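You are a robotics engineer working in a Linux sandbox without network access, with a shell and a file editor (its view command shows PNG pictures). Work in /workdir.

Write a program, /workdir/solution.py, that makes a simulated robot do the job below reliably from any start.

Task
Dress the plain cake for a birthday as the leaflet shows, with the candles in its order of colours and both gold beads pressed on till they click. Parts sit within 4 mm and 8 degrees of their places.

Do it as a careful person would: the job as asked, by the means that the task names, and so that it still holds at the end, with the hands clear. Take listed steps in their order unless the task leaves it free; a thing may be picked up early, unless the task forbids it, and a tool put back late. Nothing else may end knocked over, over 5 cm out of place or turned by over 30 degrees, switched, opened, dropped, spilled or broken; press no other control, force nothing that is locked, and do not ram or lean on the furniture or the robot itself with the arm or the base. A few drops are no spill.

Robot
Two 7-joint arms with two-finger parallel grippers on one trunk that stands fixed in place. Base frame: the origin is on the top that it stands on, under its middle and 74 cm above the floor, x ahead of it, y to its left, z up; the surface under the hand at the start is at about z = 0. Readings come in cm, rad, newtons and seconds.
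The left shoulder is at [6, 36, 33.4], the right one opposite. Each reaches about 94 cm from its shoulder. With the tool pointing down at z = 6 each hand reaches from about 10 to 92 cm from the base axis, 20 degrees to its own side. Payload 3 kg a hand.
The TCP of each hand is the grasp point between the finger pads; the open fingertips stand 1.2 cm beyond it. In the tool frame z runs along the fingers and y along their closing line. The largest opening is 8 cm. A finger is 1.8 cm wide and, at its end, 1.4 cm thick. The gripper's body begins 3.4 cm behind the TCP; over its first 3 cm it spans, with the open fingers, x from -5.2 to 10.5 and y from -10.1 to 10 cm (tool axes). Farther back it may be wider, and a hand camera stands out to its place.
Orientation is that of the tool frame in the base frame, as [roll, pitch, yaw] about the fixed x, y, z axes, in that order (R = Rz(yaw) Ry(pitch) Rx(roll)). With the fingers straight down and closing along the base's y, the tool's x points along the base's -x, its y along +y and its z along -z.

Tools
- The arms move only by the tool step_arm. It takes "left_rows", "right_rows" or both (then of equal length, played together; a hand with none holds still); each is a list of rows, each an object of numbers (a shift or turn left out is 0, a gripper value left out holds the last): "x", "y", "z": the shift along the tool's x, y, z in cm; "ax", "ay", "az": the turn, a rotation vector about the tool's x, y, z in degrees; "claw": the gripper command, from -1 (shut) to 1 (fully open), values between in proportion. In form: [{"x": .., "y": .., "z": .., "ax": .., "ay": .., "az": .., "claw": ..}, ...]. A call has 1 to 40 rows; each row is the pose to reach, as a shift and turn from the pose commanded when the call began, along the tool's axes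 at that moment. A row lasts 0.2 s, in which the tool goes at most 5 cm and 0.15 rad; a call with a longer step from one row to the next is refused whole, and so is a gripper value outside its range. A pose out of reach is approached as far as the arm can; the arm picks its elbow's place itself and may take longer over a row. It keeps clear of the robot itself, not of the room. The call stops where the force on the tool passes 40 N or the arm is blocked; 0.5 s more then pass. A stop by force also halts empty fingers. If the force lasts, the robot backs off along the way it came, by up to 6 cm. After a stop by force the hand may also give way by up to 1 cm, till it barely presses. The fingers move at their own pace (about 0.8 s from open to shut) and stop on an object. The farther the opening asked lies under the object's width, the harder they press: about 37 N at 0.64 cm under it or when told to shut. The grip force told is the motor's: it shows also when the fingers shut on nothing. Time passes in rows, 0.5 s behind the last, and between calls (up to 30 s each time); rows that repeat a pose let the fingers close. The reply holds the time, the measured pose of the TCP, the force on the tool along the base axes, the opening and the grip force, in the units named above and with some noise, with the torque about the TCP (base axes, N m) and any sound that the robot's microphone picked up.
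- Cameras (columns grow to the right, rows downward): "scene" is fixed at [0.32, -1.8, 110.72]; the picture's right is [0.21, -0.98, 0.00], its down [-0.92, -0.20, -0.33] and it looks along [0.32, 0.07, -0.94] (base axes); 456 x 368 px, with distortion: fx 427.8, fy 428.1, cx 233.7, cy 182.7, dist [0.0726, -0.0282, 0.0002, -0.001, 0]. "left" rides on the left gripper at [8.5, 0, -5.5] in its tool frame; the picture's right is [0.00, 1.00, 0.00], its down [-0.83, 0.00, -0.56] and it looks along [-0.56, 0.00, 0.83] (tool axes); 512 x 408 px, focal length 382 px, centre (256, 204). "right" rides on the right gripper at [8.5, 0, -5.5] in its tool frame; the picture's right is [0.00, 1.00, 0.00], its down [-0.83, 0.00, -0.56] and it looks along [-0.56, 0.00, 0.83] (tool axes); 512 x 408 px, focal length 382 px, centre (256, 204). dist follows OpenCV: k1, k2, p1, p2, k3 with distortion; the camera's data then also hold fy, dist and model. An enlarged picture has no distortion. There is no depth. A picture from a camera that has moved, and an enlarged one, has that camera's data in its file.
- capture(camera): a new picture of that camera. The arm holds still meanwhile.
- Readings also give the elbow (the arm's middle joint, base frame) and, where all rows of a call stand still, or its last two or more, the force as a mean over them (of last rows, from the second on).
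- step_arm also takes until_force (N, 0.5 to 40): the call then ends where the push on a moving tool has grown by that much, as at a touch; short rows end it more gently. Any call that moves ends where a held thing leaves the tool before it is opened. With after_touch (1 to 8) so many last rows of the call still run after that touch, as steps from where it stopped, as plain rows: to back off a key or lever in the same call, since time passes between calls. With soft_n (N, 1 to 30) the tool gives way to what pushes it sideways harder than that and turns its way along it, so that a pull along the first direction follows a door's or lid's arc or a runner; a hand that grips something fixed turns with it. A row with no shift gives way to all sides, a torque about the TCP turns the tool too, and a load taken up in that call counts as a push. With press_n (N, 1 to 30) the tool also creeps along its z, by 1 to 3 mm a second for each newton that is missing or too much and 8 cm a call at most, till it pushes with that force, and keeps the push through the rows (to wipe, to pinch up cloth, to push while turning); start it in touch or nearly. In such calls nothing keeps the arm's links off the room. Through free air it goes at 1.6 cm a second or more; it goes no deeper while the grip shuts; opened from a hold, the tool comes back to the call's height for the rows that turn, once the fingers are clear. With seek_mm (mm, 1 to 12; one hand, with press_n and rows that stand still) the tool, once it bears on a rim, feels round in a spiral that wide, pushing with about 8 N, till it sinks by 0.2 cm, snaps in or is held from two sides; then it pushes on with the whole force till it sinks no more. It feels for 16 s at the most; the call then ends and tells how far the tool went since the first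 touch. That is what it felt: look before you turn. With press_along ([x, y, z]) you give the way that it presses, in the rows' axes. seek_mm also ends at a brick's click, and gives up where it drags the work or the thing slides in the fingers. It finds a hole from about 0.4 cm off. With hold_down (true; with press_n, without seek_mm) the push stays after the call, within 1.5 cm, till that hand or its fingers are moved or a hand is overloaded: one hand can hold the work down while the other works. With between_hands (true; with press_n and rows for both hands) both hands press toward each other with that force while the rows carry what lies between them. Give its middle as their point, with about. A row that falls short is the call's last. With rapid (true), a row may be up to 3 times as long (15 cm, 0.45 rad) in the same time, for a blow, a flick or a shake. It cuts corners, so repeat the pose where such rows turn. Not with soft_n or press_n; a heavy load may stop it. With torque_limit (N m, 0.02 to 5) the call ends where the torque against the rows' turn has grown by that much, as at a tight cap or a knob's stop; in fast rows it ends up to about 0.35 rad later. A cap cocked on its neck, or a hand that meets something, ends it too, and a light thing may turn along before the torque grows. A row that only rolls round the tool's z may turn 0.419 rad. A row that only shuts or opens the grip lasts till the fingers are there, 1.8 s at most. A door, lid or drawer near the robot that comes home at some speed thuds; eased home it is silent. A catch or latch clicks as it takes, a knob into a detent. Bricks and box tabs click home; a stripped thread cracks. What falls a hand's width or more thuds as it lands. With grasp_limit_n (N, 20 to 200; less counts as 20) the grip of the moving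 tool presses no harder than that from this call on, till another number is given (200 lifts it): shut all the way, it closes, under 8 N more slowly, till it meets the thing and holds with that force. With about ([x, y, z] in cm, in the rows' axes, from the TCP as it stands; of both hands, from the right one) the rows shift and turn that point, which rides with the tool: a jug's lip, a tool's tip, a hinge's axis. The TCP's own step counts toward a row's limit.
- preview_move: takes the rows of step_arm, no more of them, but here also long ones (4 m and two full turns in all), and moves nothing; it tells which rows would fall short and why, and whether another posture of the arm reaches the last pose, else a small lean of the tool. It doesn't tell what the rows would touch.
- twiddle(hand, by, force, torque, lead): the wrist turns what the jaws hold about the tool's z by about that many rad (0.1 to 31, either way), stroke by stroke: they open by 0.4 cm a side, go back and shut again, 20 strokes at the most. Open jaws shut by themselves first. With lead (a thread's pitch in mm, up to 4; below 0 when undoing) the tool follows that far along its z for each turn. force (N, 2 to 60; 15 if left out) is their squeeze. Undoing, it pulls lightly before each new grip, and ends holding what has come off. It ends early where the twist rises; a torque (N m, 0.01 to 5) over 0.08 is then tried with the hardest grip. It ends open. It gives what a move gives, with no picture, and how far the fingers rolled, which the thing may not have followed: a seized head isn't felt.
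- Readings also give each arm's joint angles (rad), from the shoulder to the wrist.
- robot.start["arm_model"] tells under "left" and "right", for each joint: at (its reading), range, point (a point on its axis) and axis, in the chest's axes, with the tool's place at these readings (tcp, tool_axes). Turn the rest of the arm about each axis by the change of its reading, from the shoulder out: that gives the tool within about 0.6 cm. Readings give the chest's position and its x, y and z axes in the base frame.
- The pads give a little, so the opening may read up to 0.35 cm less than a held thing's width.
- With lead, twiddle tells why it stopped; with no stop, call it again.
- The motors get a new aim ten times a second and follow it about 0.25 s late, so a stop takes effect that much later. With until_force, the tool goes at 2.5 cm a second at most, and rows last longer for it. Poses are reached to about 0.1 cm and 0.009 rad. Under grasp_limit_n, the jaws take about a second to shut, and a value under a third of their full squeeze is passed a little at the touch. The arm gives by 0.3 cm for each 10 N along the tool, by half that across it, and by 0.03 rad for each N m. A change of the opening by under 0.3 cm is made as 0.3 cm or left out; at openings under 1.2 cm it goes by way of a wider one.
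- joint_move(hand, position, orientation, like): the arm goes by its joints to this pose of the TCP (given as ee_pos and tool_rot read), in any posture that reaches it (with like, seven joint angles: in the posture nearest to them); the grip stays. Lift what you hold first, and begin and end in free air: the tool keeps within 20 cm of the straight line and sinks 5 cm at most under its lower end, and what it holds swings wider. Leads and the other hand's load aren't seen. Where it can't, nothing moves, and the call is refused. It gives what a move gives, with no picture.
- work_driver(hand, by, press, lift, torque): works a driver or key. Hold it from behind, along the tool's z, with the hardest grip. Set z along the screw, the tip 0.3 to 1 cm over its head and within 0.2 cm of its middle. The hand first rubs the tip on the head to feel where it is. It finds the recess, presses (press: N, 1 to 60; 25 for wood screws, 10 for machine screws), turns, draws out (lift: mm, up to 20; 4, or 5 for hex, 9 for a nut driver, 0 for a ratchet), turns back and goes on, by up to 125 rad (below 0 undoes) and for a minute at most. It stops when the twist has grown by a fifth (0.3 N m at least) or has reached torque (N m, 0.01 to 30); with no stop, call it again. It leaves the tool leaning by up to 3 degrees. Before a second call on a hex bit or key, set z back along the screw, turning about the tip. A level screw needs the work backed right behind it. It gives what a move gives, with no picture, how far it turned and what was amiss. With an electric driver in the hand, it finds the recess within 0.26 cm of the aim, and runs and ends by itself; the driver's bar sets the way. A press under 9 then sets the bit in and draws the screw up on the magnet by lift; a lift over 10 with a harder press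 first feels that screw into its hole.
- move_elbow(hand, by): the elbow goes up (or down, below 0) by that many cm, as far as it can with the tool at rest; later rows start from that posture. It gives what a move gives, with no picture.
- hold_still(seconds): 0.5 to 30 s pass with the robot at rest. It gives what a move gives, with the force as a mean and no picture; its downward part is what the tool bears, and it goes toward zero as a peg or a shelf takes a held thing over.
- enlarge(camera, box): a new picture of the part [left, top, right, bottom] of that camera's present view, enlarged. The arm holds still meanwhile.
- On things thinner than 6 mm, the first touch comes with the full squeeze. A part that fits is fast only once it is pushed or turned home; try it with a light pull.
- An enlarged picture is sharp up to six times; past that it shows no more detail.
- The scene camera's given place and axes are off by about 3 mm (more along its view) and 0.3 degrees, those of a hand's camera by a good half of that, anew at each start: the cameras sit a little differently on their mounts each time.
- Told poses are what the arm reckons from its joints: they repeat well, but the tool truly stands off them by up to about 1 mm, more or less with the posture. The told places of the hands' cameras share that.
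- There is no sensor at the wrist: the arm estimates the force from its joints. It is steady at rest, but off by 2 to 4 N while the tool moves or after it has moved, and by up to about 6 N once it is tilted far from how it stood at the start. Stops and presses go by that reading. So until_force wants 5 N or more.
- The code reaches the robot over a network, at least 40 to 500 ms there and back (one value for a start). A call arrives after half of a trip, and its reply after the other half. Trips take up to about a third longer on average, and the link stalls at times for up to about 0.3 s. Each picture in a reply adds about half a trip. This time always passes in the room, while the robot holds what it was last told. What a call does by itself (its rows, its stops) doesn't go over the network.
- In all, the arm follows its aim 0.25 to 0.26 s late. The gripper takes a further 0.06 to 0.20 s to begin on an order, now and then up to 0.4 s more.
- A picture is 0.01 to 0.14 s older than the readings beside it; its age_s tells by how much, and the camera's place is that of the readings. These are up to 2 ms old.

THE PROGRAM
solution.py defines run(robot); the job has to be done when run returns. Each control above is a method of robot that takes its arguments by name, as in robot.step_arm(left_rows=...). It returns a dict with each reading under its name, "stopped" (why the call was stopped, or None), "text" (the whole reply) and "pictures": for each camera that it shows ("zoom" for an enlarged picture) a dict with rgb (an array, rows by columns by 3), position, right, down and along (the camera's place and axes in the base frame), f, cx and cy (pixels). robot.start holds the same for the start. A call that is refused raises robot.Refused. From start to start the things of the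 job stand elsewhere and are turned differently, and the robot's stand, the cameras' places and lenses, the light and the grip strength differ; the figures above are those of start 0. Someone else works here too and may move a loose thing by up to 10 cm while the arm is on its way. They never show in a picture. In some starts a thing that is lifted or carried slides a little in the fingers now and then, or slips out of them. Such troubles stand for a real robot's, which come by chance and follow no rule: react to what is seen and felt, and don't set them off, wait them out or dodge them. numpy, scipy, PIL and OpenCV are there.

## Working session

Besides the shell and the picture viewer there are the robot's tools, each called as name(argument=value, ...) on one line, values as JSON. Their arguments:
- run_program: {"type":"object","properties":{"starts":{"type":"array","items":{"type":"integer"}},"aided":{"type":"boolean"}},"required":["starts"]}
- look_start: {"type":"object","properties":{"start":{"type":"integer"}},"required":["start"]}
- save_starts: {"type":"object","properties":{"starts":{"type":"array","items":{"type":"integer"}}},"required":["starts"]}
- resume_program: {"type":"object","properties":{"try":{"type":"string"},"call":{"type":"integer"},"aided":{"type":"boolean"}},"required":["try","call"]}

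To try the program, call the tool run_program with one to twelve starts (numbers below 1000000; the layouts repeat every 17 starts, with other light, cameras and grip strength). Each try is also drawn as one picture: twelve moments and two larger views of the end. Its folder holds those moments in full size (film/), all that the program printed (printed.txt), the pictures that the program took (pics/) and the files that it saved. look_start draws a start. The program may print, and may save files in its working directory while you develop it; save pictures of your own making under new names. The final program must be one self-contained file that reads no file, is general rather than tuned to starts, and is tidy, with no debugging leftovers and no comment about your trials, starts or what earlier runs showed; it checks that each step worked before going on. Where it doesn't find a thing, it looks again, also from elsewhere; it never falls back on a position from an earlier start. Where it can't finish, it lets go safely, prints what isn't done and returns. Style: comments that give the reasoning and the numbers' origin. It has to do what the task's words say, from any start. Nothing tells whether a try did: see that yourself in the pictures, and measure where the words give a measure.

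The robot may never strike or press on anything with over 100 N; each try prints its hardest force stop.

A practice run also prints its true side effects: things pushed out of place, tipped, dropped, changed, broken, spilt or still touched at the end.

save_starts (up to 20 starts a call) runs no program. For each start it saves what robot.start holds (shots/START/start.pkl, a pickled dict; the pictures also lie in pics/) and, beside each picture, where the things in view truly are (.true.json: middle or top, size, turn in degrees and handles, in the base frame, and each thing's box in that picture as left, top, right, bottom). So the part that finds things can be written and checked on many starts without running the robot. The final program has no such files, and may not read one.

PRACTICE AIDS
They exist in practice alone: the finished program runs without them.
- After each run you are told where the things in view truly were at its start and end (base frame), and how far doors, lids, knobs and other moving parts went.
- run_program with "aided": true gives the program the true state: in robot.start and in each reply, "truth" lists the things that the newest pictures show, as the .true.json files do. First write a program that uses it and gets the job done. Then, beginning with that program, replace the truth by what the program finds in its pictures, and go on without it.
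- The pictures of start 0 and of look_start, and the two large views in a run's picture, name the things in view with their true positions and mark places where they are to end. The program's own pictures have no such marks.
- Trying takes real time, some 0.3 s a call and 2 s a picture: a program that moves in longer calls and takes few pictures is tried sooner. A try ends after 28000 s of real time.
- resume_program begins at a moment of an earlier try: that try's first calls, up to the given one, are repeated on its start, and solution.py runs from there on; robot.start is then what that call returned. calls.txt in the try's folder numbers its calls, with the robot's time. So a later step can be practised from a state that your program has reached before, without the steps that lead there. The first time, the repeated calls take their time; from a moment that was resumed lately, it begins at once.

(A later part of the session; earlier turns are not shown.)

```bash
cd /workdir; cat src/p5_arm.py src/p6_scene.py
```

```text
# ---------------------------------------------------------------- one arm

# Edges of the fully open finger on the +y side that its camera sees, in the tool frame.
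FINGER_EDGES = [np.array(chain) for chain in (
    [(0.73, 5.48, 1.05), (0.73, 5.01, 1.05), (0.58, 4, 1.14), (0.26, 4, 1.16)],
    [(-0.2, 4, 1.16), (-0.52, 4.01, 1.16), (-0.72, 4, 1.05), (-0.87, 4, 0.82), (-0.89, 4, 0.5)],
    [(-0.88, 4, 0.05), (-0.88, 4.01, -0.59)],
    [(0.87, 4.94, 0.81), (0.88, 4.94, -0.57)],
    [(0.88, 5.42, 0.78), (0.87, 5.44, -0.34)])]
FINGERS = Shape((0, 0, 0), 0.06, 0.08, chains=FINGER_EDGES + [chain * (1, -1, 1) for chain in FINGER_EDGES])


class Arm:
    """One arm with its gripper and camera."""

    def __init__(self, robot, side):
        self.robot, self.side = robot, side
        self.part = self.grip = self.held = None     # what it carries, how, and its estimate in the tool frame
        self.mount, self.finger_views = MOUNT, []
        self.read(robot.start)
        self.plain = self.view_of(robot.start['pictures'][side])
        self.calibrate(self.plain)

    def read(self, reply):
        def reading(name):
            return np.array(reply[f'{self.side}_{name}'], float)
        self.tool = pose(reading('ee_pos'), Rotation.from_euler('xyz', reading('tool_rot')).as_matrix())
        self.joints, self.force, self.opening = reading('joint angles'), reading('wrist_force'), reading('gripper_width')
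        return reply

    def call(self, control, **arguments):
        try:
            return self.read(control(**arguments))
        except self.robot.Refused as refusal:
            raise Trouble(f'the {self.side} arm refused: {refusal}') from refusal

    def rest(self):
        return self.call(self.robot.hold_still, seconds=0.5)

    def swing(self, joints):
        """To these joint angles, through free air."""
        tool = forward(self.side, joints)[0]
        reply = self.call(self.robot.joint_move, hand=self.side, position=tool[:3, 3].tolist(), like=joints.tolist(),
                          orientation=Rotation.from_matrix(tool[:3, :3]).as_euler('xyz').tolist())
        if reply['stopped']:
            raise Trouble(f"the {self.side} arm stopped: {reply['stopped']}")

    def glide(self, target, step=2.0, guard=None):
        """Straight to a pose, step cm a row, stopping at guard N. Returns the reply.

        The rows count from the commanded pose but are worked out from the measured one, so the arm's lag cancels.
        """
        change = inverse(self.tool) @ target
        move = np.concatenate([change[:3, 3], Rotation.from_matrix(change[:3, :3]).as_rotvec() / DEG])
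        count = int(np.clip(np.ceil(max(norm(move[:3]) / step, norm(move[3:]) / 4)), 1, 39))
        rows = [dict(zip(('x', 'y', 'z', 'ax', 'ay', 'az'), (move * min(i / count, 1)).tolist()))
                for i in range(1, count + 2)]
        limit = {'until_force': guard} if guard else {}
        return self.call(self.robot.step_arm, **{f'{self.side}_rows': rows}, **limit)

    def reach(self, target, step=2.0, guard=10):
        """The same, where nothing should be in the way."""
        reply = self.glide(target, step, guard)
        if reply['stopped'] or norm(self.tool[:3, 3] - target[:3, 3]) > 0.3:
            raise Trouble(f"the {self.side} hand fell short: {reply['stopped']}")

    def rise(self, height):
        self.glide(shifted(self.tool, EZ * height), 1.0)

    def open_to(self, opening):
        if abs(opening - self.opening) > 0.15:
            self.call(self.robot.step_arm, **{f'{self.side}_rows': [{'claw': float(opening) / 4 - 1}] * 2})

    def shut_on(self, part, grip):
        """Shuts the fingers and tells by their opening whether they hold the part as planned."""
        self.call(self.robot.step_arm, **{f'{self.side}_rows': [{'claw': -1.0}] * 3}, grasp_limit_n=part.kind.squeeze)
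        if abs(self.opening - grip.width) > min(0.25, grip.width / 2):
            raise Trouble(f'the fingers did not close on the {part.kind.name} as planned')
        # The pads leave it free only to shift between them and to turn about their closing line.
        self.part, self.grip = part, grip
        self.held = Estimate.about(part.kind.shape, grip.held, (0.06, 0.02, 0.06), np.array([0.5, 3, 0.5]) * DEG,
                                   pivot=EZ * 0.3)

    def let_go(self, opening):
        """Opens the fingers and returns the part, placed where it was."""
        part, self.part = self.part, None
        part.estimate = self.held.moved(self.tool)
        self.open_to(opening)
        return part

    def has_lost(self):
        return self.part is not None and self.opening < self.grip.width / 2

    def load_balls(self):
        return moved_balls(self.held.T, self.part.kind.balls) if self.part else np.zeros((0, 4))

    def body(self):
        """The arm as something in the other arm's way."""
        balls = np.vstack([forward(self.side, self.joints)[1], moved_balls(self.tool, self.load_balls())])
        return hand_world(self.tool, self.opening) + World(balls=balls)

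    def screen(self):
        return Shape((0, 0, -5), 1, 1, [Block(*box) for box in hand_boxes(self.opening)[:8]]), self.tool

    def view_of(self, picture):
        axes = Rotation.from_matrix(np.column_stack([picture[k] for k in ('right', 'down', 'along')])).as_matrix()
        # The camera's told place is a steadier reading of the tool's than ee_pos.
        self.tool = pose(picture['position'], axes) @ inverse(MOUNT)
        return View(picture['rgb'], self.tool @ self.mount, picture['f'], (picture['cx'] - 0.5, picture['cy'] - 0.5),
                    [self.screen()])

    def picture(self, points=None, margin=0.0):
        """A new view; enlarged round the points, with that margin in cm, where this gains detail."""
        if points is not None:
            plain = View(self.plain.rgb, self.tool @ self.mount, self.plain.f, self.plain.middle)
            pixels, border = plain.project(points), margin * plain.pixels_per_cm(np.mean(points, 0))
            low, high = (np.clip(p, 0, plain.size) for p in (pixels.min(0) - border, pixels.max(0) + border))
            size = plain.size * max(((high - low) / plain.size).max(), 1 / 5)
            if size[0] < 0.8 * plain.size[0]:
                low = np.clip((low + high - size) / 2, 0, plain.size - size)
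                box = np.round([*low, *(low + size)]).astype(int).tolist()
                return self.view_of(self.robot.enlarge(camera=self.side, box=box)['pictures']['zoom'])
        return self.view_of(self.robot.capture(camera=self.side)['pictures'][self.side])

    def calibrate(self, view):
        """Finds how the camera sits on its mount from the open fingers in this and earlier plain views."""
        if self.opening < 7.9 or len(self.finger_views) >= 4:
            return
        own = View(view.rgb, MOUNT, view.f, view.middle)
        guesses = [Estimate.about(FINGERS, pose(MOUNT[:3, 3] * k), 0.15, 0.25 * DEG) for k in np.arange(-2, 3) * 0.02]
        fit = best_fits(guesses, own, 2)[0]
        if fit.support > 0.5:
            self.finger_views.append(own)
            self.mount = inverse(Estimate.about(FINGERS, fit.T, 0.15, 0.25 * DEG).fitted(self.finger_views).T) @ MOUNT


# ---------------------------------------------------------------- the scene

# The robot's two pedestals and shoulders, the scene camera's mast, and the wall behind the table.
FIXTURES = World(
    [Prism(pose((6, y, 0)), (-9, -9, 0), (9, 9, 16), 9) for y in (36, -36)]
    + [Prism(pose((2, 0, 0)), (-5, -5, 0), (5, 5, 115), 3), Prism(np.eye(4), (76, -150, 0), (90, 150, 150))],
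    [(6, y, z, r) for y in (36, -36) for z, r in ((18, 8), (25, 8.5), (33.4, 10))])


def tints(rgb):
    logs = np.log(np.asarray(rgb, np.float32) + 6)
    return logs[..., :2] - logs[..., 1:]


def tint_at(view, points):
    """The median colour at those of the points that the view shows."""
    pixels = view.project(points)
    column, row = np.round(pixels[view.shows(pixels)]).astype(int).T
    return np.median(tints(view.rgb[row, column]), 0) if len(row) else np.array(TINTS['wood'])


def nearest_colour(tint, colours):
    return min(colours, key=lambda colour: norm(tint - TINTS[colour]))


def colour_mask(view, colour):
    """Pixels whose colour lies within 30 degrees of the named one's hue and is not washed out."""
    tint = tints(cv2.GaussianBlur(view.rgb, (0, 0), 0.8))
    along = tint @ unit(TINTS[colour])
    return (along > 0.14) & (along > np.cos(30 * DEG) * norm(tint, axis=2))


def patches(view, colour, height, least_area):
    """The upright rectangles round large patches of a colour at a height: (pose, half sizes)."""
    mask = cv2.morphologyEx(colour_mask(view, colour).astype(np.uint8), cv2.MORPH_OPEN, np.ones((3, 3), np.uint8))
    mask = cv2.morphologyEx(mask, cv2.MORPH_CLOSE, np.ones((5, 5), np.uint8))
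    for contour in cv2.findContours(mask, cv2.RETR_EXTERNAL, cv2.CHAIN_APPROX_SIMPLE)[0]:
        middle, size, angle = cv2.minAreaRect(view.on_level(contour[:, 0], height)[:, :2].astype(np.float32))
        if size[0] * size[1] > least_area:
            yield pose((*middle, 0), turn_z(angle * DEG)), np.array(size) / 2


def rosette_ring(view):
    """Where a ring of pink as wide as the cake's rim shows best."""
    cell = 0.25
    x, y = np.meshgrid(*(np.arange(-40, 40, cell) + view.eye[i] for i in (0, 1)))
    pixels = view.project(np.stack([x, y, np.full_like(x, 8.0)], -1)).astype(np.float32)
    tint = tints(view.rgb)
    pink = cv2.remap(np.clip(tint[..., 0] - tint[..., 1], 0, 0.3), pixels, None, cv2.INTER_LINEAR)
    off_ring = np.abs(np.hypot(*np.mgrid[-44:45, -44:45]) * cell - RIM_RADIUS)
    ring, beside = off_ring < 0.4, (off_ring > 0.9) & (off_ring < 1.5)
    score = cv2.filter2D(pink, -1, ring / ring.sum() - beside / beside.sum())
    best = np.unravel_index(np.argmax(score), score.shape)
    return np.array([x[best], y[best], 0])


def standing_out(view, colour, scale):
    """How much more each place has of a colour than its surroundings; scale is in pixels per cm."""
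    near, around = cv2.GaussianBlur(view.rgb, (0, 0), 0.2 * scale), cv2.medianBlur(view.rgb, 2 * int(3 * scale) + 1)
    if colour == 'white':
        # On wood and on the boards alike, white shows in whichever channel the ground lacks most.
        gain = np.log((near.min(2) + 6.0) / (around.min(2) + 6.0))
        return np.minimum(gain, 3 * (norm(tints(around), axis=2) - norm(tints(near), axis=2)) + 0.1)
    near, around, hue = tints(near), tints(around), unit(TINTS[colour])
    return np.minimum((near - around) @ hue, 2 * near @ hue - norm(near, axis=2))


def reads_upright(view, banner):
    """Whether the banner's two words read the right way up: the gap between them is left of the middle."""
    side = np.sign(apply(inverse(banner.T), view.eye)[1])
    x, z = np.meshgrid(np.arange(-1.6, 1.61, 0.04), np.linspace(1.1, 1.9, 9))
    pixels = view.project(apply(banner.T, np.stack([-side * x, 0 * x + side * 0.15, z], -1))).astype(np.float32)
    ink = cv2.remap(view.rgb[..., 1].astype(np.float32), pixels, None, cv2.INTER_LINEAR).mean(0)
    ink = np.convolve(ink, np.ones(7) / 7, 'same')
    left, right = (ink[np.abs(x[0] - gap) < 0.3].min() for gap in (-0.95, 0.95))
    return left < right


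class Thing:
    """Something whose pose is followed from picture to picture."""

    def __init__(self, estimate):
        self.estimate, self.eye = estimate, np.zeros(3)

    def follow(self, view, screens, stray, least_support=0.4):
        """Updates the pose from a new view and tells whether the thing is there.

        The arm's own error changes with its posture, by up to a millimetre, so a view from elsewhere loosens what is
        known. stray holds the (shift, tilt) sigmas of a second guess, for a thing that has been nudged.
        """
        drift = 0.02 + 0.08 * min(norm(view.eye - self.eye) / 20, 1)
        guesses = [self.estimate.loosened(drift, drift * 3 * DEG).favoured(0.3),
                   self.estimate.loosened(*stray).favoured(0)]
        fit = best_fits(guesses, view, 2, screens)[0]
        if fit.support < least_support:
            return False
        self.estimate, self.eye = fit, view.eye
        return True


class Part(Thing):
    def __init__(self, kind, colour, estimate, racked=False):
        super().__init__(estimate)
        self.kind, self.colour, self.racked = kind, colour, racked
        self.place, self.failures = None, 0
        self.origin, self.crowded = estimate.T, True     # where it was picked up, and whether that was a tight spot

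    def balls(self):
        return moved_balls(self.estimate.T, self.kind.balls)


class Scene:
    """What is known of the things on the table. A part that is being carried is not among them."""

    def __init__(self):
        self.cake = self.leaflet = None
        self.boards, self.trays, self.parts = {}, [], []

    def world(self, without=None):
        prisms, balls = list(self.trays), [part.balls() for part in self.parts if part is not without]
        if self.leaflet:
            prisms.append(Prism(self.leaflet.T, (-21.5, -1, -16), (21.5, 30.7, 0.3)))
        else:
            prisms.append(Prism(np.eye(4), (30, -70, 0), (76, 70, 27)))
        if self.cake:
            foot = pose(self.cake.estimate.centre * (1, 1, 0))
            prisms += [Prism(foot, (-r, -r, 0), (r, r, top), r) for r, top in ((9.4, CAKE_TOP), (11.8, 0.5))]
            balls.append(moved_balls(foot, ROSETTES))
        for board, T in self.boards.items():
            prisms += [Prism(T, *box) for box in [board.PLATE] + board.racks]
            balls.append(moved_balls(T, board.pegs))
        return FIXTURES + World(prisms, np.vstack(balls + [np.zeros((0, 4))]))

    def screens(self, without=None):
        out = [(part.kind.shape, part.estimate.T) for part in self.parts if part is not without]
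        out += [(board.shape, T) for board, T in self.boards.items()]
        return out + ([(CAKE_BULK, self.cake.estimate.T)] if self.cake else [])

    def surface(self, place):
        """The point of the topmost surface at this x and y."""
        probe = place * (1, 1, 0) + np.outer(np.arange(0.05, 30, 0.1), EZ)
        return probe[np.argmax(self.world().room_to_prisms(probe, 1) > 0)] - 0.05 * EZ

    def fit_cake(self, view, middle):
        """Lays the pattern of holes over the cake at every turn. What is on the cake has moved with it."""
        seated = [part for part in self.parts if part.place]
        shape = cake_top([part.place.hole for part in seated if part.kind is HOLDER])
        guesses = [Estimate.about(shape, pose(middle, turn_z(yaw)), (0.25, 0.25, 0.1), (0.002, 0.002, 3 * DEG))
                   for yaw in np.arange(0, 360, 4) * DEG]
        fit = best_fits(guesses, view, 6)[0]
        if fit.support > 0.4:
            for part in seated:
                part.estimate = part.estimate.moved(fit.T @ inverse(self.cake.estimate.T)).loosened(0.1)
            self.cake = Thing(Estimate(cake_top(), fit.T, fit.spread))
        return fit.support > 0.4

    def fit_board(self, view, T):
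        """Finds which board a patch is and how it is turned, and takes stock of what stands in its rack."""
        fits = []
        for board, quarter in itertools.product(BOARDS, range(4)):
            guess = Estimate.about(board.shape, T @ pose(rotation=turn_z(quarter * np.pi / 2)), (0.4, 0.4, 0.05),
                                   (0.001, 0.001, 2 * DEG))
            fits.append((best_fits([guess], view, 1)[0], board))
        fit, board = max(fits, key=lambda entry: entry[0].evidence)
        if fit.support < 0.45:
            return
        self.boards[board] = fit.T
        self.parts = [part for part in self.parts if not (part.racked and part.kind is board.kind)]
        for slot in apply(fit.T, board.slots):
            guess = Estimate.about(board.kind.shape, pose(slot), (0.1, 0.1, 0.05), (DEG, DEG, 0), pivot=slot + EZ)
            found = best_fits([guess], view, 1, self.screens())[0]
            tint = tint_at(view, apply(found.T, np.outer(np.linspace(4, 6, 9), EZ)))
            if found.support > 0.4 and nearest_colour(tint, TINTS) != 'teal':
                self.parts.append(Part(board.kind, nearest_colour(tint, board.kind.colours), found, racked=True))

    def note_trays(self, view):
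        """The blue tray is no part of the job, only in the way: 4 cm high, with a cloth heaped above its rim."""
        for T, half in patches(view, 'blue', 4, 30):
            if not any(tray.distance(T[None, :3, 3] + EZ)[0] == 0 and tray.half[:2].prod() > 0.9 * half.prod()
                       for tray in self.trays):
                self.trays.append(Prism(T, (*(-half - 0.3), 0), (*(half + 0.3), 5.6), 1))

    def spots(self, view, colour):
        """Places that stand out in a colour and are not accounted for, the likeliest first."""
        scale = view.f / view.eye[2]
        score = standing_out(view, colour, scale).astype(np.float32)
        rows, columns = np.mgrid[:score.shape[0]:4, :score.shape[1]:4]
        ground = view.on_level(np.stack([columns, rows], -1).reshape(-1, 2), 2)
        covered = view.screens[0][0].hides(view.screens[0][1], ground, view.eye)
        tall = World([prism for prism in self.world().prisms if prism.high[2] > 4 and prism.half[2] != CAKE_TOP / 2])
        for share in np.linspace(0, 0.5, 12):
            covered |= tall.room_to_prisms(ground + share * (view.eye - ground), 1) < 0.5
        weight = np.where(covered, 0, 1.0)
        if self.cake:
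            # The cake and its foil are full of gleams and pink, so they come last.
            for height in (0, 4, 8):
                level = view.eye + (ground - view.eye) * (view.eye[2] - height) / (view.eye[2] - 2)
                on_cake = norm((level - self.cake.estimate.centre)[:, :2], axis=1) < (9.6 if height else 12)
                weight[on_cake] = np.minimum(weight[on_cake], 0.3)
        score *= cv2.resize(weight.reshape(rows.shape), score.shape[::-1], interpolation=cv2.INTER_NEAREST)
        while True:
            for ball in np.vstack([part.balls() for part in self.parts] + [np.zeros((0, 4))]):
                middle = np.round(view.project(ball[:3])).astype(int).tolist()
                cv2.circle(score, middle, int((ball[3] + 0.35) * view.pixels_per_cm(ball[:3])) + 1, 0, -1)
            peak = np.unravel_index(np.argmax(score), score.shape)
            if score[peak] < 0.07:
                return
            labels = cv2.connectedComponents(cv2.dilate((score > 0.4 * score[peak]).astype(np.uint8), None))[1]
            patch = labels == labels[peak]
            middle = np.array(cv2.minAreaRect(np.argwhere(patch)[:, ::-1].astype(np.float32))[0])
            score[cv2.dilate(patch.astype(np.uint8), None, iterations=2) > 0] = 0
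            for height in (CAKE_TOP, 3.2, 0.8, 0):
                place = self.surface(view.on_level(middle, height + 1.3))
                if place[2] > height - 0.1:
                    yield place
                    break

    def identify(self, view, kind, place, without=None):
        """The poses in which a loose part near this place may lie, each unlike the others, the likeliest first."""
        guesses = []
        # A pole shows by its collar or its flange rather than by its middle.
        for tilt, anchor in itertools.product(kind.rests + kind.leans, (0, 2.65, -5) if kind is POLE else (0,)):
            count = np.clip(9 * kind.shape.reach * (np.sin(tilt * DEG) if kind.round else 1), 1, 60)
            for azimuth in np.linspace(0, 2 * np.pi, int(round(max(count, 18 * np.sin(tilt * DEG)))), endpoint=False):
                T = kind.resting(place, azimuth, tilt * DEG) @ pose(-EZ * anchor)
                sway = np.array([1, 1, 0]) * (10 if tilt in kind.leans or kind is HOLDER else 3) + EZ * 8
                # An upright bead shows no hole, so it has fewer edges to speak for it.
                guesses.append(Estimate.about(kind.shape, T, (0.5, 0.5, 0.35), sway * DEG)
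                               .favoured(1.0 if kind is BEAD and tilt == 0 else 0))
        rivals = []
        for fit in best_fits(guesses, view, 14, self.screens(without)):
            if all(angle_between(fit.T[:3, 2], rival.T[:3, 2]) > 15 * DEG for rival in rivals):
                rivals.append(fit)
        return rivals[:5]
```

```bash
cd /workdir; cat src/p7_plan.py
```

```text
# ---------------------------------------------------------------- planning

OTHER = {'left': 'right', 'right': 'left'}
# Where an idle hand waits: high on its own side, clear of the boards and of the other arm.
PARKED = {side: pose((30, 1.45 * at[1], 40), tool_rotation(0.3 * np.sign(at[1]), -20 * DEG))
          for side, at in SHOULDER.items()}
AIR = 2.5       # the room that a hand needs where a move by the joints begins or ends


def best_posture(side, tool, world, room):
    """The cheapest posture for a tool pose in which the arm keeps that much room, or None."""
    q, cost = postures(side, tool, 150)
    q = q[np.argsort(cost)[:np.isfinite(cost).sum()]][::2]
    if len(q):
        rooms = world.ball_room(forward(side, q)[1], room + 2)
        for wanted in (room + 2, room):
            if rooms.max() >= wanted - 0.01:
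                return q[np.argmax(rooms >= wanted - 0.01)]
    return None


def body_at(side, joints, opening):
    tool, balls = forward(side, joints)
    return hand_world(tool, opening) + World(balls=balls)


@functools.cache
def parked_joints(side):
    return best_posture(side, PARKED[side], FIXTURES, 1)


def route(arm, goal, world):
    """Joint angles to pass through on the way to the goal, found lazily among raised and halfway postures."""
    load = arm.load_balls()

    def rooms(joints):
        tools, balls = forward(arm.side, joints)
        room = np.minimum(world.hand_room(tools, arm.opening, 5).min(0), world.ball_room(balls, 5))
        return tools[:, :3, 3], np.minimum(room, world.ball_room(moved_balls(tools, load), 5)) if len(load) else room

    def passable(a, b, wanted):
        places, room = rooms(along_line(a, b, 0.05))
        # Near both ends of the whole way it is enough to keep most of the room that is there.
        least = (0.6 * end_rooms + 0.15 * norm(places[:, None] - ends, axis=2)).min(1)
        aside = norm(places - np.linspace(places[0], places[-1], len(places)), axis=1)
        # joint_move takes no way that strays 20 cm from the straight line or sinks 5 cm under its lower end.
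        return ((room >= np.minimum(least, wanted)).all() and aside.max() < 17
                and places[:, 2].min() > min(places[0, 2], places[-1, 2]) - 4)

    def raised(joints, by):
        return posture_near(arm.side, shifted(forward(arm.side, joints)[0], by), joints)

    nodes = [arm.joints, goal]
    ends, end_rooms = rooms(np.array(nodes))
    chance = np.random.default_rng(0)
    for wanted, extra in ((4, 0), (3, 25), (1.5, 50)):
        nodes += [raised(q, EZ * h) for q in nodes[:2] for h in (10, 22)] + [parked_joints(arm.side)]
        nodes += [raised(q, EZ * h) for q in np.linspace(*nodes[:2], 5)[1:-1] for h in (0, 18)]
        nodes += [raised(nodes[i % 2] + chance.normal(0, 0.4, 7), EZ * 15) for i in range(extra)]
        nodes = [q for q in nodes if q is not None]
        queue, done = [(0.0, [0])], set()
        while queue:
            length, way = heapq.heappop(queue)
            if way[-1] in done or (len(way) > 1 and not passable(nodes[way[-2]], nodes[way[-1]], wanted)):
                continue
            if way[-1] == 1:
                return [nodes[i] for i in way[1:]]
            done.add(way[-1])
            here = nodes[way[-1]]
            length -= norm(goal - here) * (len(way) > 1)
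            for i in set(range(len(nodes))) - done:
                heapq.heappush(queue, (length + norm(nodes[i] - here) + 0.3 + norm(goal - nodes[i]), way + [i]))
    raise Trouble(f'the {arm.side} arm has no free way')


def viewpoint(arms, world, target, distance, slants, facing=None):
    """The arm and its joint angles for a clear look at a target from about that far and slant (degrees off upright).

    facing is the azimuth, seen from the target, that the camera should best be at.
    """
    yaw, slant, far = (a.ravel() for a in np.meshgrid(np.arange(0, 360, 15) * DEG, np.array(slants) * DEG,
                                                      distance + np.array([0, 6, 14])))
    tools = pose(rotation=tool_rotation(yaw, slant - CAMERA_LEAN))
    tools = shifted(tools, target - apply(tools @ MOUNT, EZ * far[:, None, None])[:, 0])
    common = 0.1 * (far - distance) + 2 * np.abs(slant - slants[0] * DEG)
    common += np.where(world.hand_room(tools, 8, 4).min(0) > 3, 0, np.inf)
    if facing is not None:
        common += 1 + np.cos(yaw - facing)
    costs = np.array([common + posture_costs(arm.side, tools) + 0.2 * angle_between(tools[:, :3, 1], arm.tool[:3, 1])
                      + 0.02 * norm(target - SHOULDER[arm.side]) for arm in arms])
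    for a, i in zip(*np.unravel_index(np.argsort(costs, None)[:np.isfinite(costs).sum()], costs.shape)):
        if world.in_sight(apply(tools[i], MOUNT[:3, 3]), target, 4):
            joints = best_posture(arms[a].side, tools[i], world, 2)
            if joints is not None:
                return arms[a], joints
    raise Trouble('no place to look from')


def aim(tool, kind, T, held):
    """The tool pose nearest to this one in which a part, held so, is at pose T but for its spin."""
    M = T[:3, :3].T @ tool[:3, :3] @ held[:3, :3]
    spin = np.arctan2(M[1, 0] - M[0, 1], M[0, 0] + M[1, 1])
    return T @ pose(rotation=turn_z(spin if kind.round else np.pi * round(spin / np.pi))) @ inverse(held)


class Stance(NamedTuple):
    """Where a hand takes or leaves a part, and the posture from which it comes straight down there."""
    tool: np.ndarray
    rise: float
    joints: np.ndarray


class Stances:
    """The tool poses for a part: a row for each grip (or each pose of the part) and a column for each spin.

    Costs are worked out for all at once from the hand's room and the arm's posture. The whole arm and the way up
    are checked only for a pose that is about to be chosen.
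    """

    def __init__(self, world, kind, T, grips, shunned=(), rows=True):
        self.world, self.kind = world, kind
        self.tools = T[..., None, :, :] @ kind.spins @ inverse(grips.held)[..., None, :, :]
        self.tools = self.tools.reshape(-1, len(kind.spins), 4, 4)
        self.held = np.broadcast_to(grips.held, (len(self.tools), 4, 4))
        self.openings = np.broadcast_to(grips.opening, len(self.tools))
        rows = np.broadcast_to(rows, len(self.tools))
        room = np.zeros((2, *self.tools.shape[:2]))
        room[:, rows] = world.hand_room(self.tools[rows].reshape(-1, 4, 4), self.openings[rows].repeat(len(kind.spins)),
                                        2).reshape(2, -1, len(kind.spins))
        free = room.min(0) > 0.12
        self.costs = {side: np.full(free.shape, np.inf) for side in SHOULDER}
        for side, costs in self.costs.items() if free.any() else ():
            costs[free] = (0.12 / room[0, free] + 0.4 / room[1, free] + posture_costs(side, self.tools[free])
                           + 0.02 * norm(self.tools[free][:, :3, 3] - SHOULDER[side], axis=1))
        # What has gone wrong before is tried again only for want of anything else.
        for side, tool in shunned:
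            self.costs[side] += 2 * (norm(self.tools[..., :3, :] - tool[:3], axis=-2) < (0.4, 0.4, 0.4, 2)).all(-1)

    def best(self, side, row=None):
        """The cheapest stance that stands the full check, in one row or in all; or None."""
        costs = self.costs[side] if row is None else self.costs[side][row:row + 1]
        for _ in range(40):
            i, spin = np.unravel_index(np.argmin(costs), costs.shape)
            if np.isinf(costs[i, spin]):
                break
            stance = self.checked(side, i + (row or 0), spin)
            if stance:
                return stance
            costs[i, spin] = np.inf
        costs[:] = np.inf
        return None

    def checked(self, side, row, spin):
        tool, opening = self.tools[row, spin], self.openings[row]
        world = self.world + body_at(OTHER[side], parked_joints(OTHER[side]), 8)
        low = best_posture(side, tool, world, 0.5)
        if low is None:
            return None
        rises = np.concatenate([np.arange(0, 4, 0.5), np.arange(4, 20)])
        tools = pose(np.outer(rises, EZ)) @ tool
        balls = moved_balls(tools @ self.held[row], self.kind.balls)
        room = world.hand_room(tools, opening, 3).min(0)
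        air = np.min([room, world.ball_room(balls, 3), *World(balls=balls[0]).hand_room(tools, opening, 3)], 0)
        top = np.argmax((air > AIR) & (rises >= 5))
        if not top or room[:top].min() < 0.1:
            return None
        high = posture_near(side, tools[top], low)
        if high is None or np.abs(high - low).max() > 0.2 + 0.04 * rises[top]:
            return None
        return Stance(tool, rises[top], high) if world.ball_room(forward(side, high)[1], 3) > 1.5 else None


def sight_costs(kind, held):
    """How ill the hand's camera would see a part, held so, meet its place; inf if that is out of the picture."""
    costs = np.zeros(len(held))
    feet = np.array([(0, 0, 0)] if kind.round else [(-6, 0, 0), (6, 0, 0)])
    for below in (0.3, 4):
        seen = apply(inverse(MOUNT) @ held, feet - EZ * below)
        costs[(np.abs(seen[..., :2]) > 0.97 * HALF_VIEW * seen[..., 2:]).any((1, 2))] = np.inf
    # Holes are best seen from some 40 degrees off upright; a pole's top shows from any side.
    slant = angle_between(apply(inverse(held), MOUNT[:3, 3]) - feet.mean(0), EZ)
    if kind is not BEAD:
        costs[slant > 72 * DEG] = np.inf
    return costs + 0.8 * np.abs(slant - 38 * DEG) + 0.5 * angle_between(held[:, :3, 2], -EZ)


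def elbow_room(world, places):
    """How far places are from all that stands higher than a board, up to the 12 cm that a hand can use."""
    points = places * (1, 1, 0) + EZ * 2
    rooms = [prism.distance(points) for prism in world.prisms if prism.high[2] > 1]
    rooms += [norm(points - ball[:3], axis=1) - ball[3] for ball in world.balls]
    return np.min(rooms, 0, initial=12)


def for_leaving(grips):
    """To let go, the fingers need to open only a little."""
    return grips._replace(opening=grips.width + 0.8)


class Meeting(NamedTuple):
    """A hand-over: both arms' postures, with the taker BACK cm short of the part, and its grip."""
    giver: np.ndarray
    taker: np.ndarray
    grip: Grip


BACK = 7


class Planner:
    """Finds how a part gets to its goal: straight from hand to place, by way of the other hand, or laid down anew."""
    # What the last two ways cost on top of a grip; a plain placing costs about 3.
    DETOURS = (7, 12)

    def __init__(self, scene, part, goal, shunned):
        self.scene, self.part, self.kind, self.goal, self.shunned = scene, part, part.kind, goal, shunned
        self.world = scene.world(without=part)

    def picking(self):
        """The arm, grip and stance to pick the part up with, such that it can go on from there."""
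        grips, T = self.kind.grips, self.part.estimate.T
        picks = Stances(self.world, self.kind, self.kind.squared(T), grips, self.shunned)
        sight = sight_costs(self.kind, grips.held)
        usable = np.isfinite(sight + np.minimum(*picks.costs.values()).min(1))
        places = Stances(self.world, self.kind, self.goal, for_leaving(grips), self.shunned, usable)
        sides, ways = list(SHOULDER), (self.placing, self.handing_over, self.laying_down)
        onward = np.array([[places.costs[side].min(1) + sight, *np.outer(self.DETOURS, np.ones(len(sight)))]
                           for side in sides])
        while True:
            picking = np.array([picks.costs[side].min(1) + grips.cost for side in sides])
            totals = picking[:, None] + onward
            s, way, g = np.unravel_index(np.argmin(totals), totals.shape)
            if np.isinf(totals[s, way, g]):
                raise Trouble(f'no way to take the {self.kind.name}')
            stance = picks.best(sides[s], g)
            if stance and picks.costs[sides[s]][g].min() + grips.cost[g] <= picking[s, g]:
                if ways[way](sides[s], grips.at(g)):
                    return sides[s], grips.at(g), stance
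                onward[s, way, g] = np.inf

    def placing(self, side, grip):
        if np.isinf(sight_costs(self.kind, grip.held[None])[0]):
            return None
        return Stances(self.world, self.kind, self.goal, for_leaving(grip), self.shunned).best(side)

    def takes(self):
        """The grips from above that a taker may use, and their stances at the goal."""
        grips = self.kind.grips
        grips = grips._replace(cost=grips.cost + sight_costs(self.kind, grips.held))
        grips = grips.at(np.isfinite(grips.cost) & (grips.held[:, 2, 2] < -0.85))
        return grips, Stances(self.world, self.kind, self.goal, for_leaving(grips), self.shunned)

    def handing_over(self, side, grip):
        if len(self.kind.stretches) < 2 or (grip.lengthwise and self.kind.round):
            return None
        (takes, places), taker = self.takes, OTHER[side]
        costs = takes.cost + places.costs[taker].min(1)
        rows = np.argsort(costs)[:min(40, np.isfinite(costs).sum())]
        # The giver's hand is thought of as high above the table, so that only the hands are in each other's way.
        giver = pose(EZ * 100)
        tools = giver @ grip.held @ self.kind.spins[::3 if self.kind.round else 1] @ inverse(takes.held[rows])[:, None]
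        hand = hand_world(giver, grip.width) + hand_world(giver, grip.opening)
        room = hand.hand_room(tools.reshape(-1, 4, 4), self.kind.opening, 2).reshape(2, *tools.shape[:2])
        totals = np.where(room.min(0) > 0.2, costs[rows, None] + 0.2 / (room[0] + 0.01) + 1 / (room[1] + 0.01), np.inf)
        order = np.argsort(totals, None)[:min(30, np.isfinite(totals).sum())]
        for i, spin in zip(*np.unravel_index(order, totals.shape)):
            tool, take = tools[i, spin], takes.at(rows[i])
            # The taker comes along its own z and the giver leaves along its own.
            steps = pose(np.outer((0.7, 1.5, 3, 5, BACK), EZ))
            passing = np.concatenate([tool @ inverse(steps), steps @ tool])
            if (hand.hand_room(passing, take.opening, 1).min() > 0.2 and places.best(taker, rows[i])
                    and hand.in_sight(apply(tool, MOUNT[:3, 3]), tool[:3, 3], 2)):
                joints = self.meeting(side, inverse(giver) @ tool)
                if joints:
                    return Meeting(*joints, take)
        return None

    def meeting(self, side, between):
        """Postures, in the free space over the table's middle, in which the two hands stand so to each other."""
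        turns = Rotation.random(150, random_state=0).as_matrix()
        gives = np.concatenate([pose(place, turns) for place in ((38, 0, 42), (48, 0, 48))])
        takes, back = gives @ between, pose(-EZ * BACK)
        costs = posture_costs(side, gives) + posture_costs(OTHER[side], takes)
        for i in np.argsort(costs)[:min(15, np.isfinite(costs).sum())]:
            giver = best_posture(side, gives[i], self.world, 4)
            if giver is None or self.world.hand_room(np.array([gives[i], takes[i]]), 8, 5).min() < 4:
                continue
            taker = best_posture(OTHER[side], takes[i], self.world + body_at(side, giver, 4), 1)
            if taker is None or World(balls=forward(side, giver)[1]).hand_room(takes[i][None], 4, 2).min() < 1:
                continue
            backed = [posture_near(s, tool @ back, q)
                      for s, tool, q in ((side, gives[i], giver), (OTHER[side], takes[i], taker))]
            if all(b is not None and np.abs(b - q).max() < 0.5 for b, q in zip(backed, (giver, taker))):
                return giver, backed[1]
        return None

    def open_places(self):
        """Level places on the table or a board with the most room round them, well apart."""
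        grid = np.array([(x, y, 0) for x in range(16, 52, 3) for y in range(-51, 52, 3)], float)
        grid[:, 2] = np.where(self.world.room_to_prisms(grid + EZ * 0.4, 1) > 0, 0, 0.8)
        round_it = np.array([direction(a, np.pi / 2) for a in np.arange(12) * np.pi / 6]) * (self.kind.shape.reach + 1)
        level = np.abs(self.world.room_to_prisms(grid[:, None] + round_it + EZ * 0.3, 1) - 0.3).max(1) < 0.1
        room = level * elbow_room(self.world, grid)
        places = []
        while len(places) < 5 and room.max() > self.kind.shape.reach + 2:
            places.append(grid[np.argmax(room)])
            room[norm(grid - places[-1], axis=1) < 12] = 0
        return places

    def laying_down(self, side, grip, anyhow=False):
        """A stance to lay the part down at an open place, in a handier rest than it had or out of a tight spot."""
        tilt = angle_between(self.part.origin[:3, 2], EZ) / DEG
        rank = np.argmin(np.abs(np.array(self.kind.rests) - tilt))
        for rest in self.kind.rests[:None if anyhow else rank + self.part.crowded]:
            alone = Stances(World(), self.kind, self.kind.resting(np.array([40, 0, 0.05]), 0, rest * DEG), grip)
            for place in self.open_places if np.isfinite(np.minimum(*alone.costs.values())).any() else ():
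                poses = np.array([self.kind.resting(place + EZ * 0.1, a, rest * DEG) for a in np.arange(12) * np.pi / 6])
                stance = Stances(self.world, self.kind, poses, for_leaving(grip), self.shunned).best(side)
                if stance:
                    return stance
        return None
```

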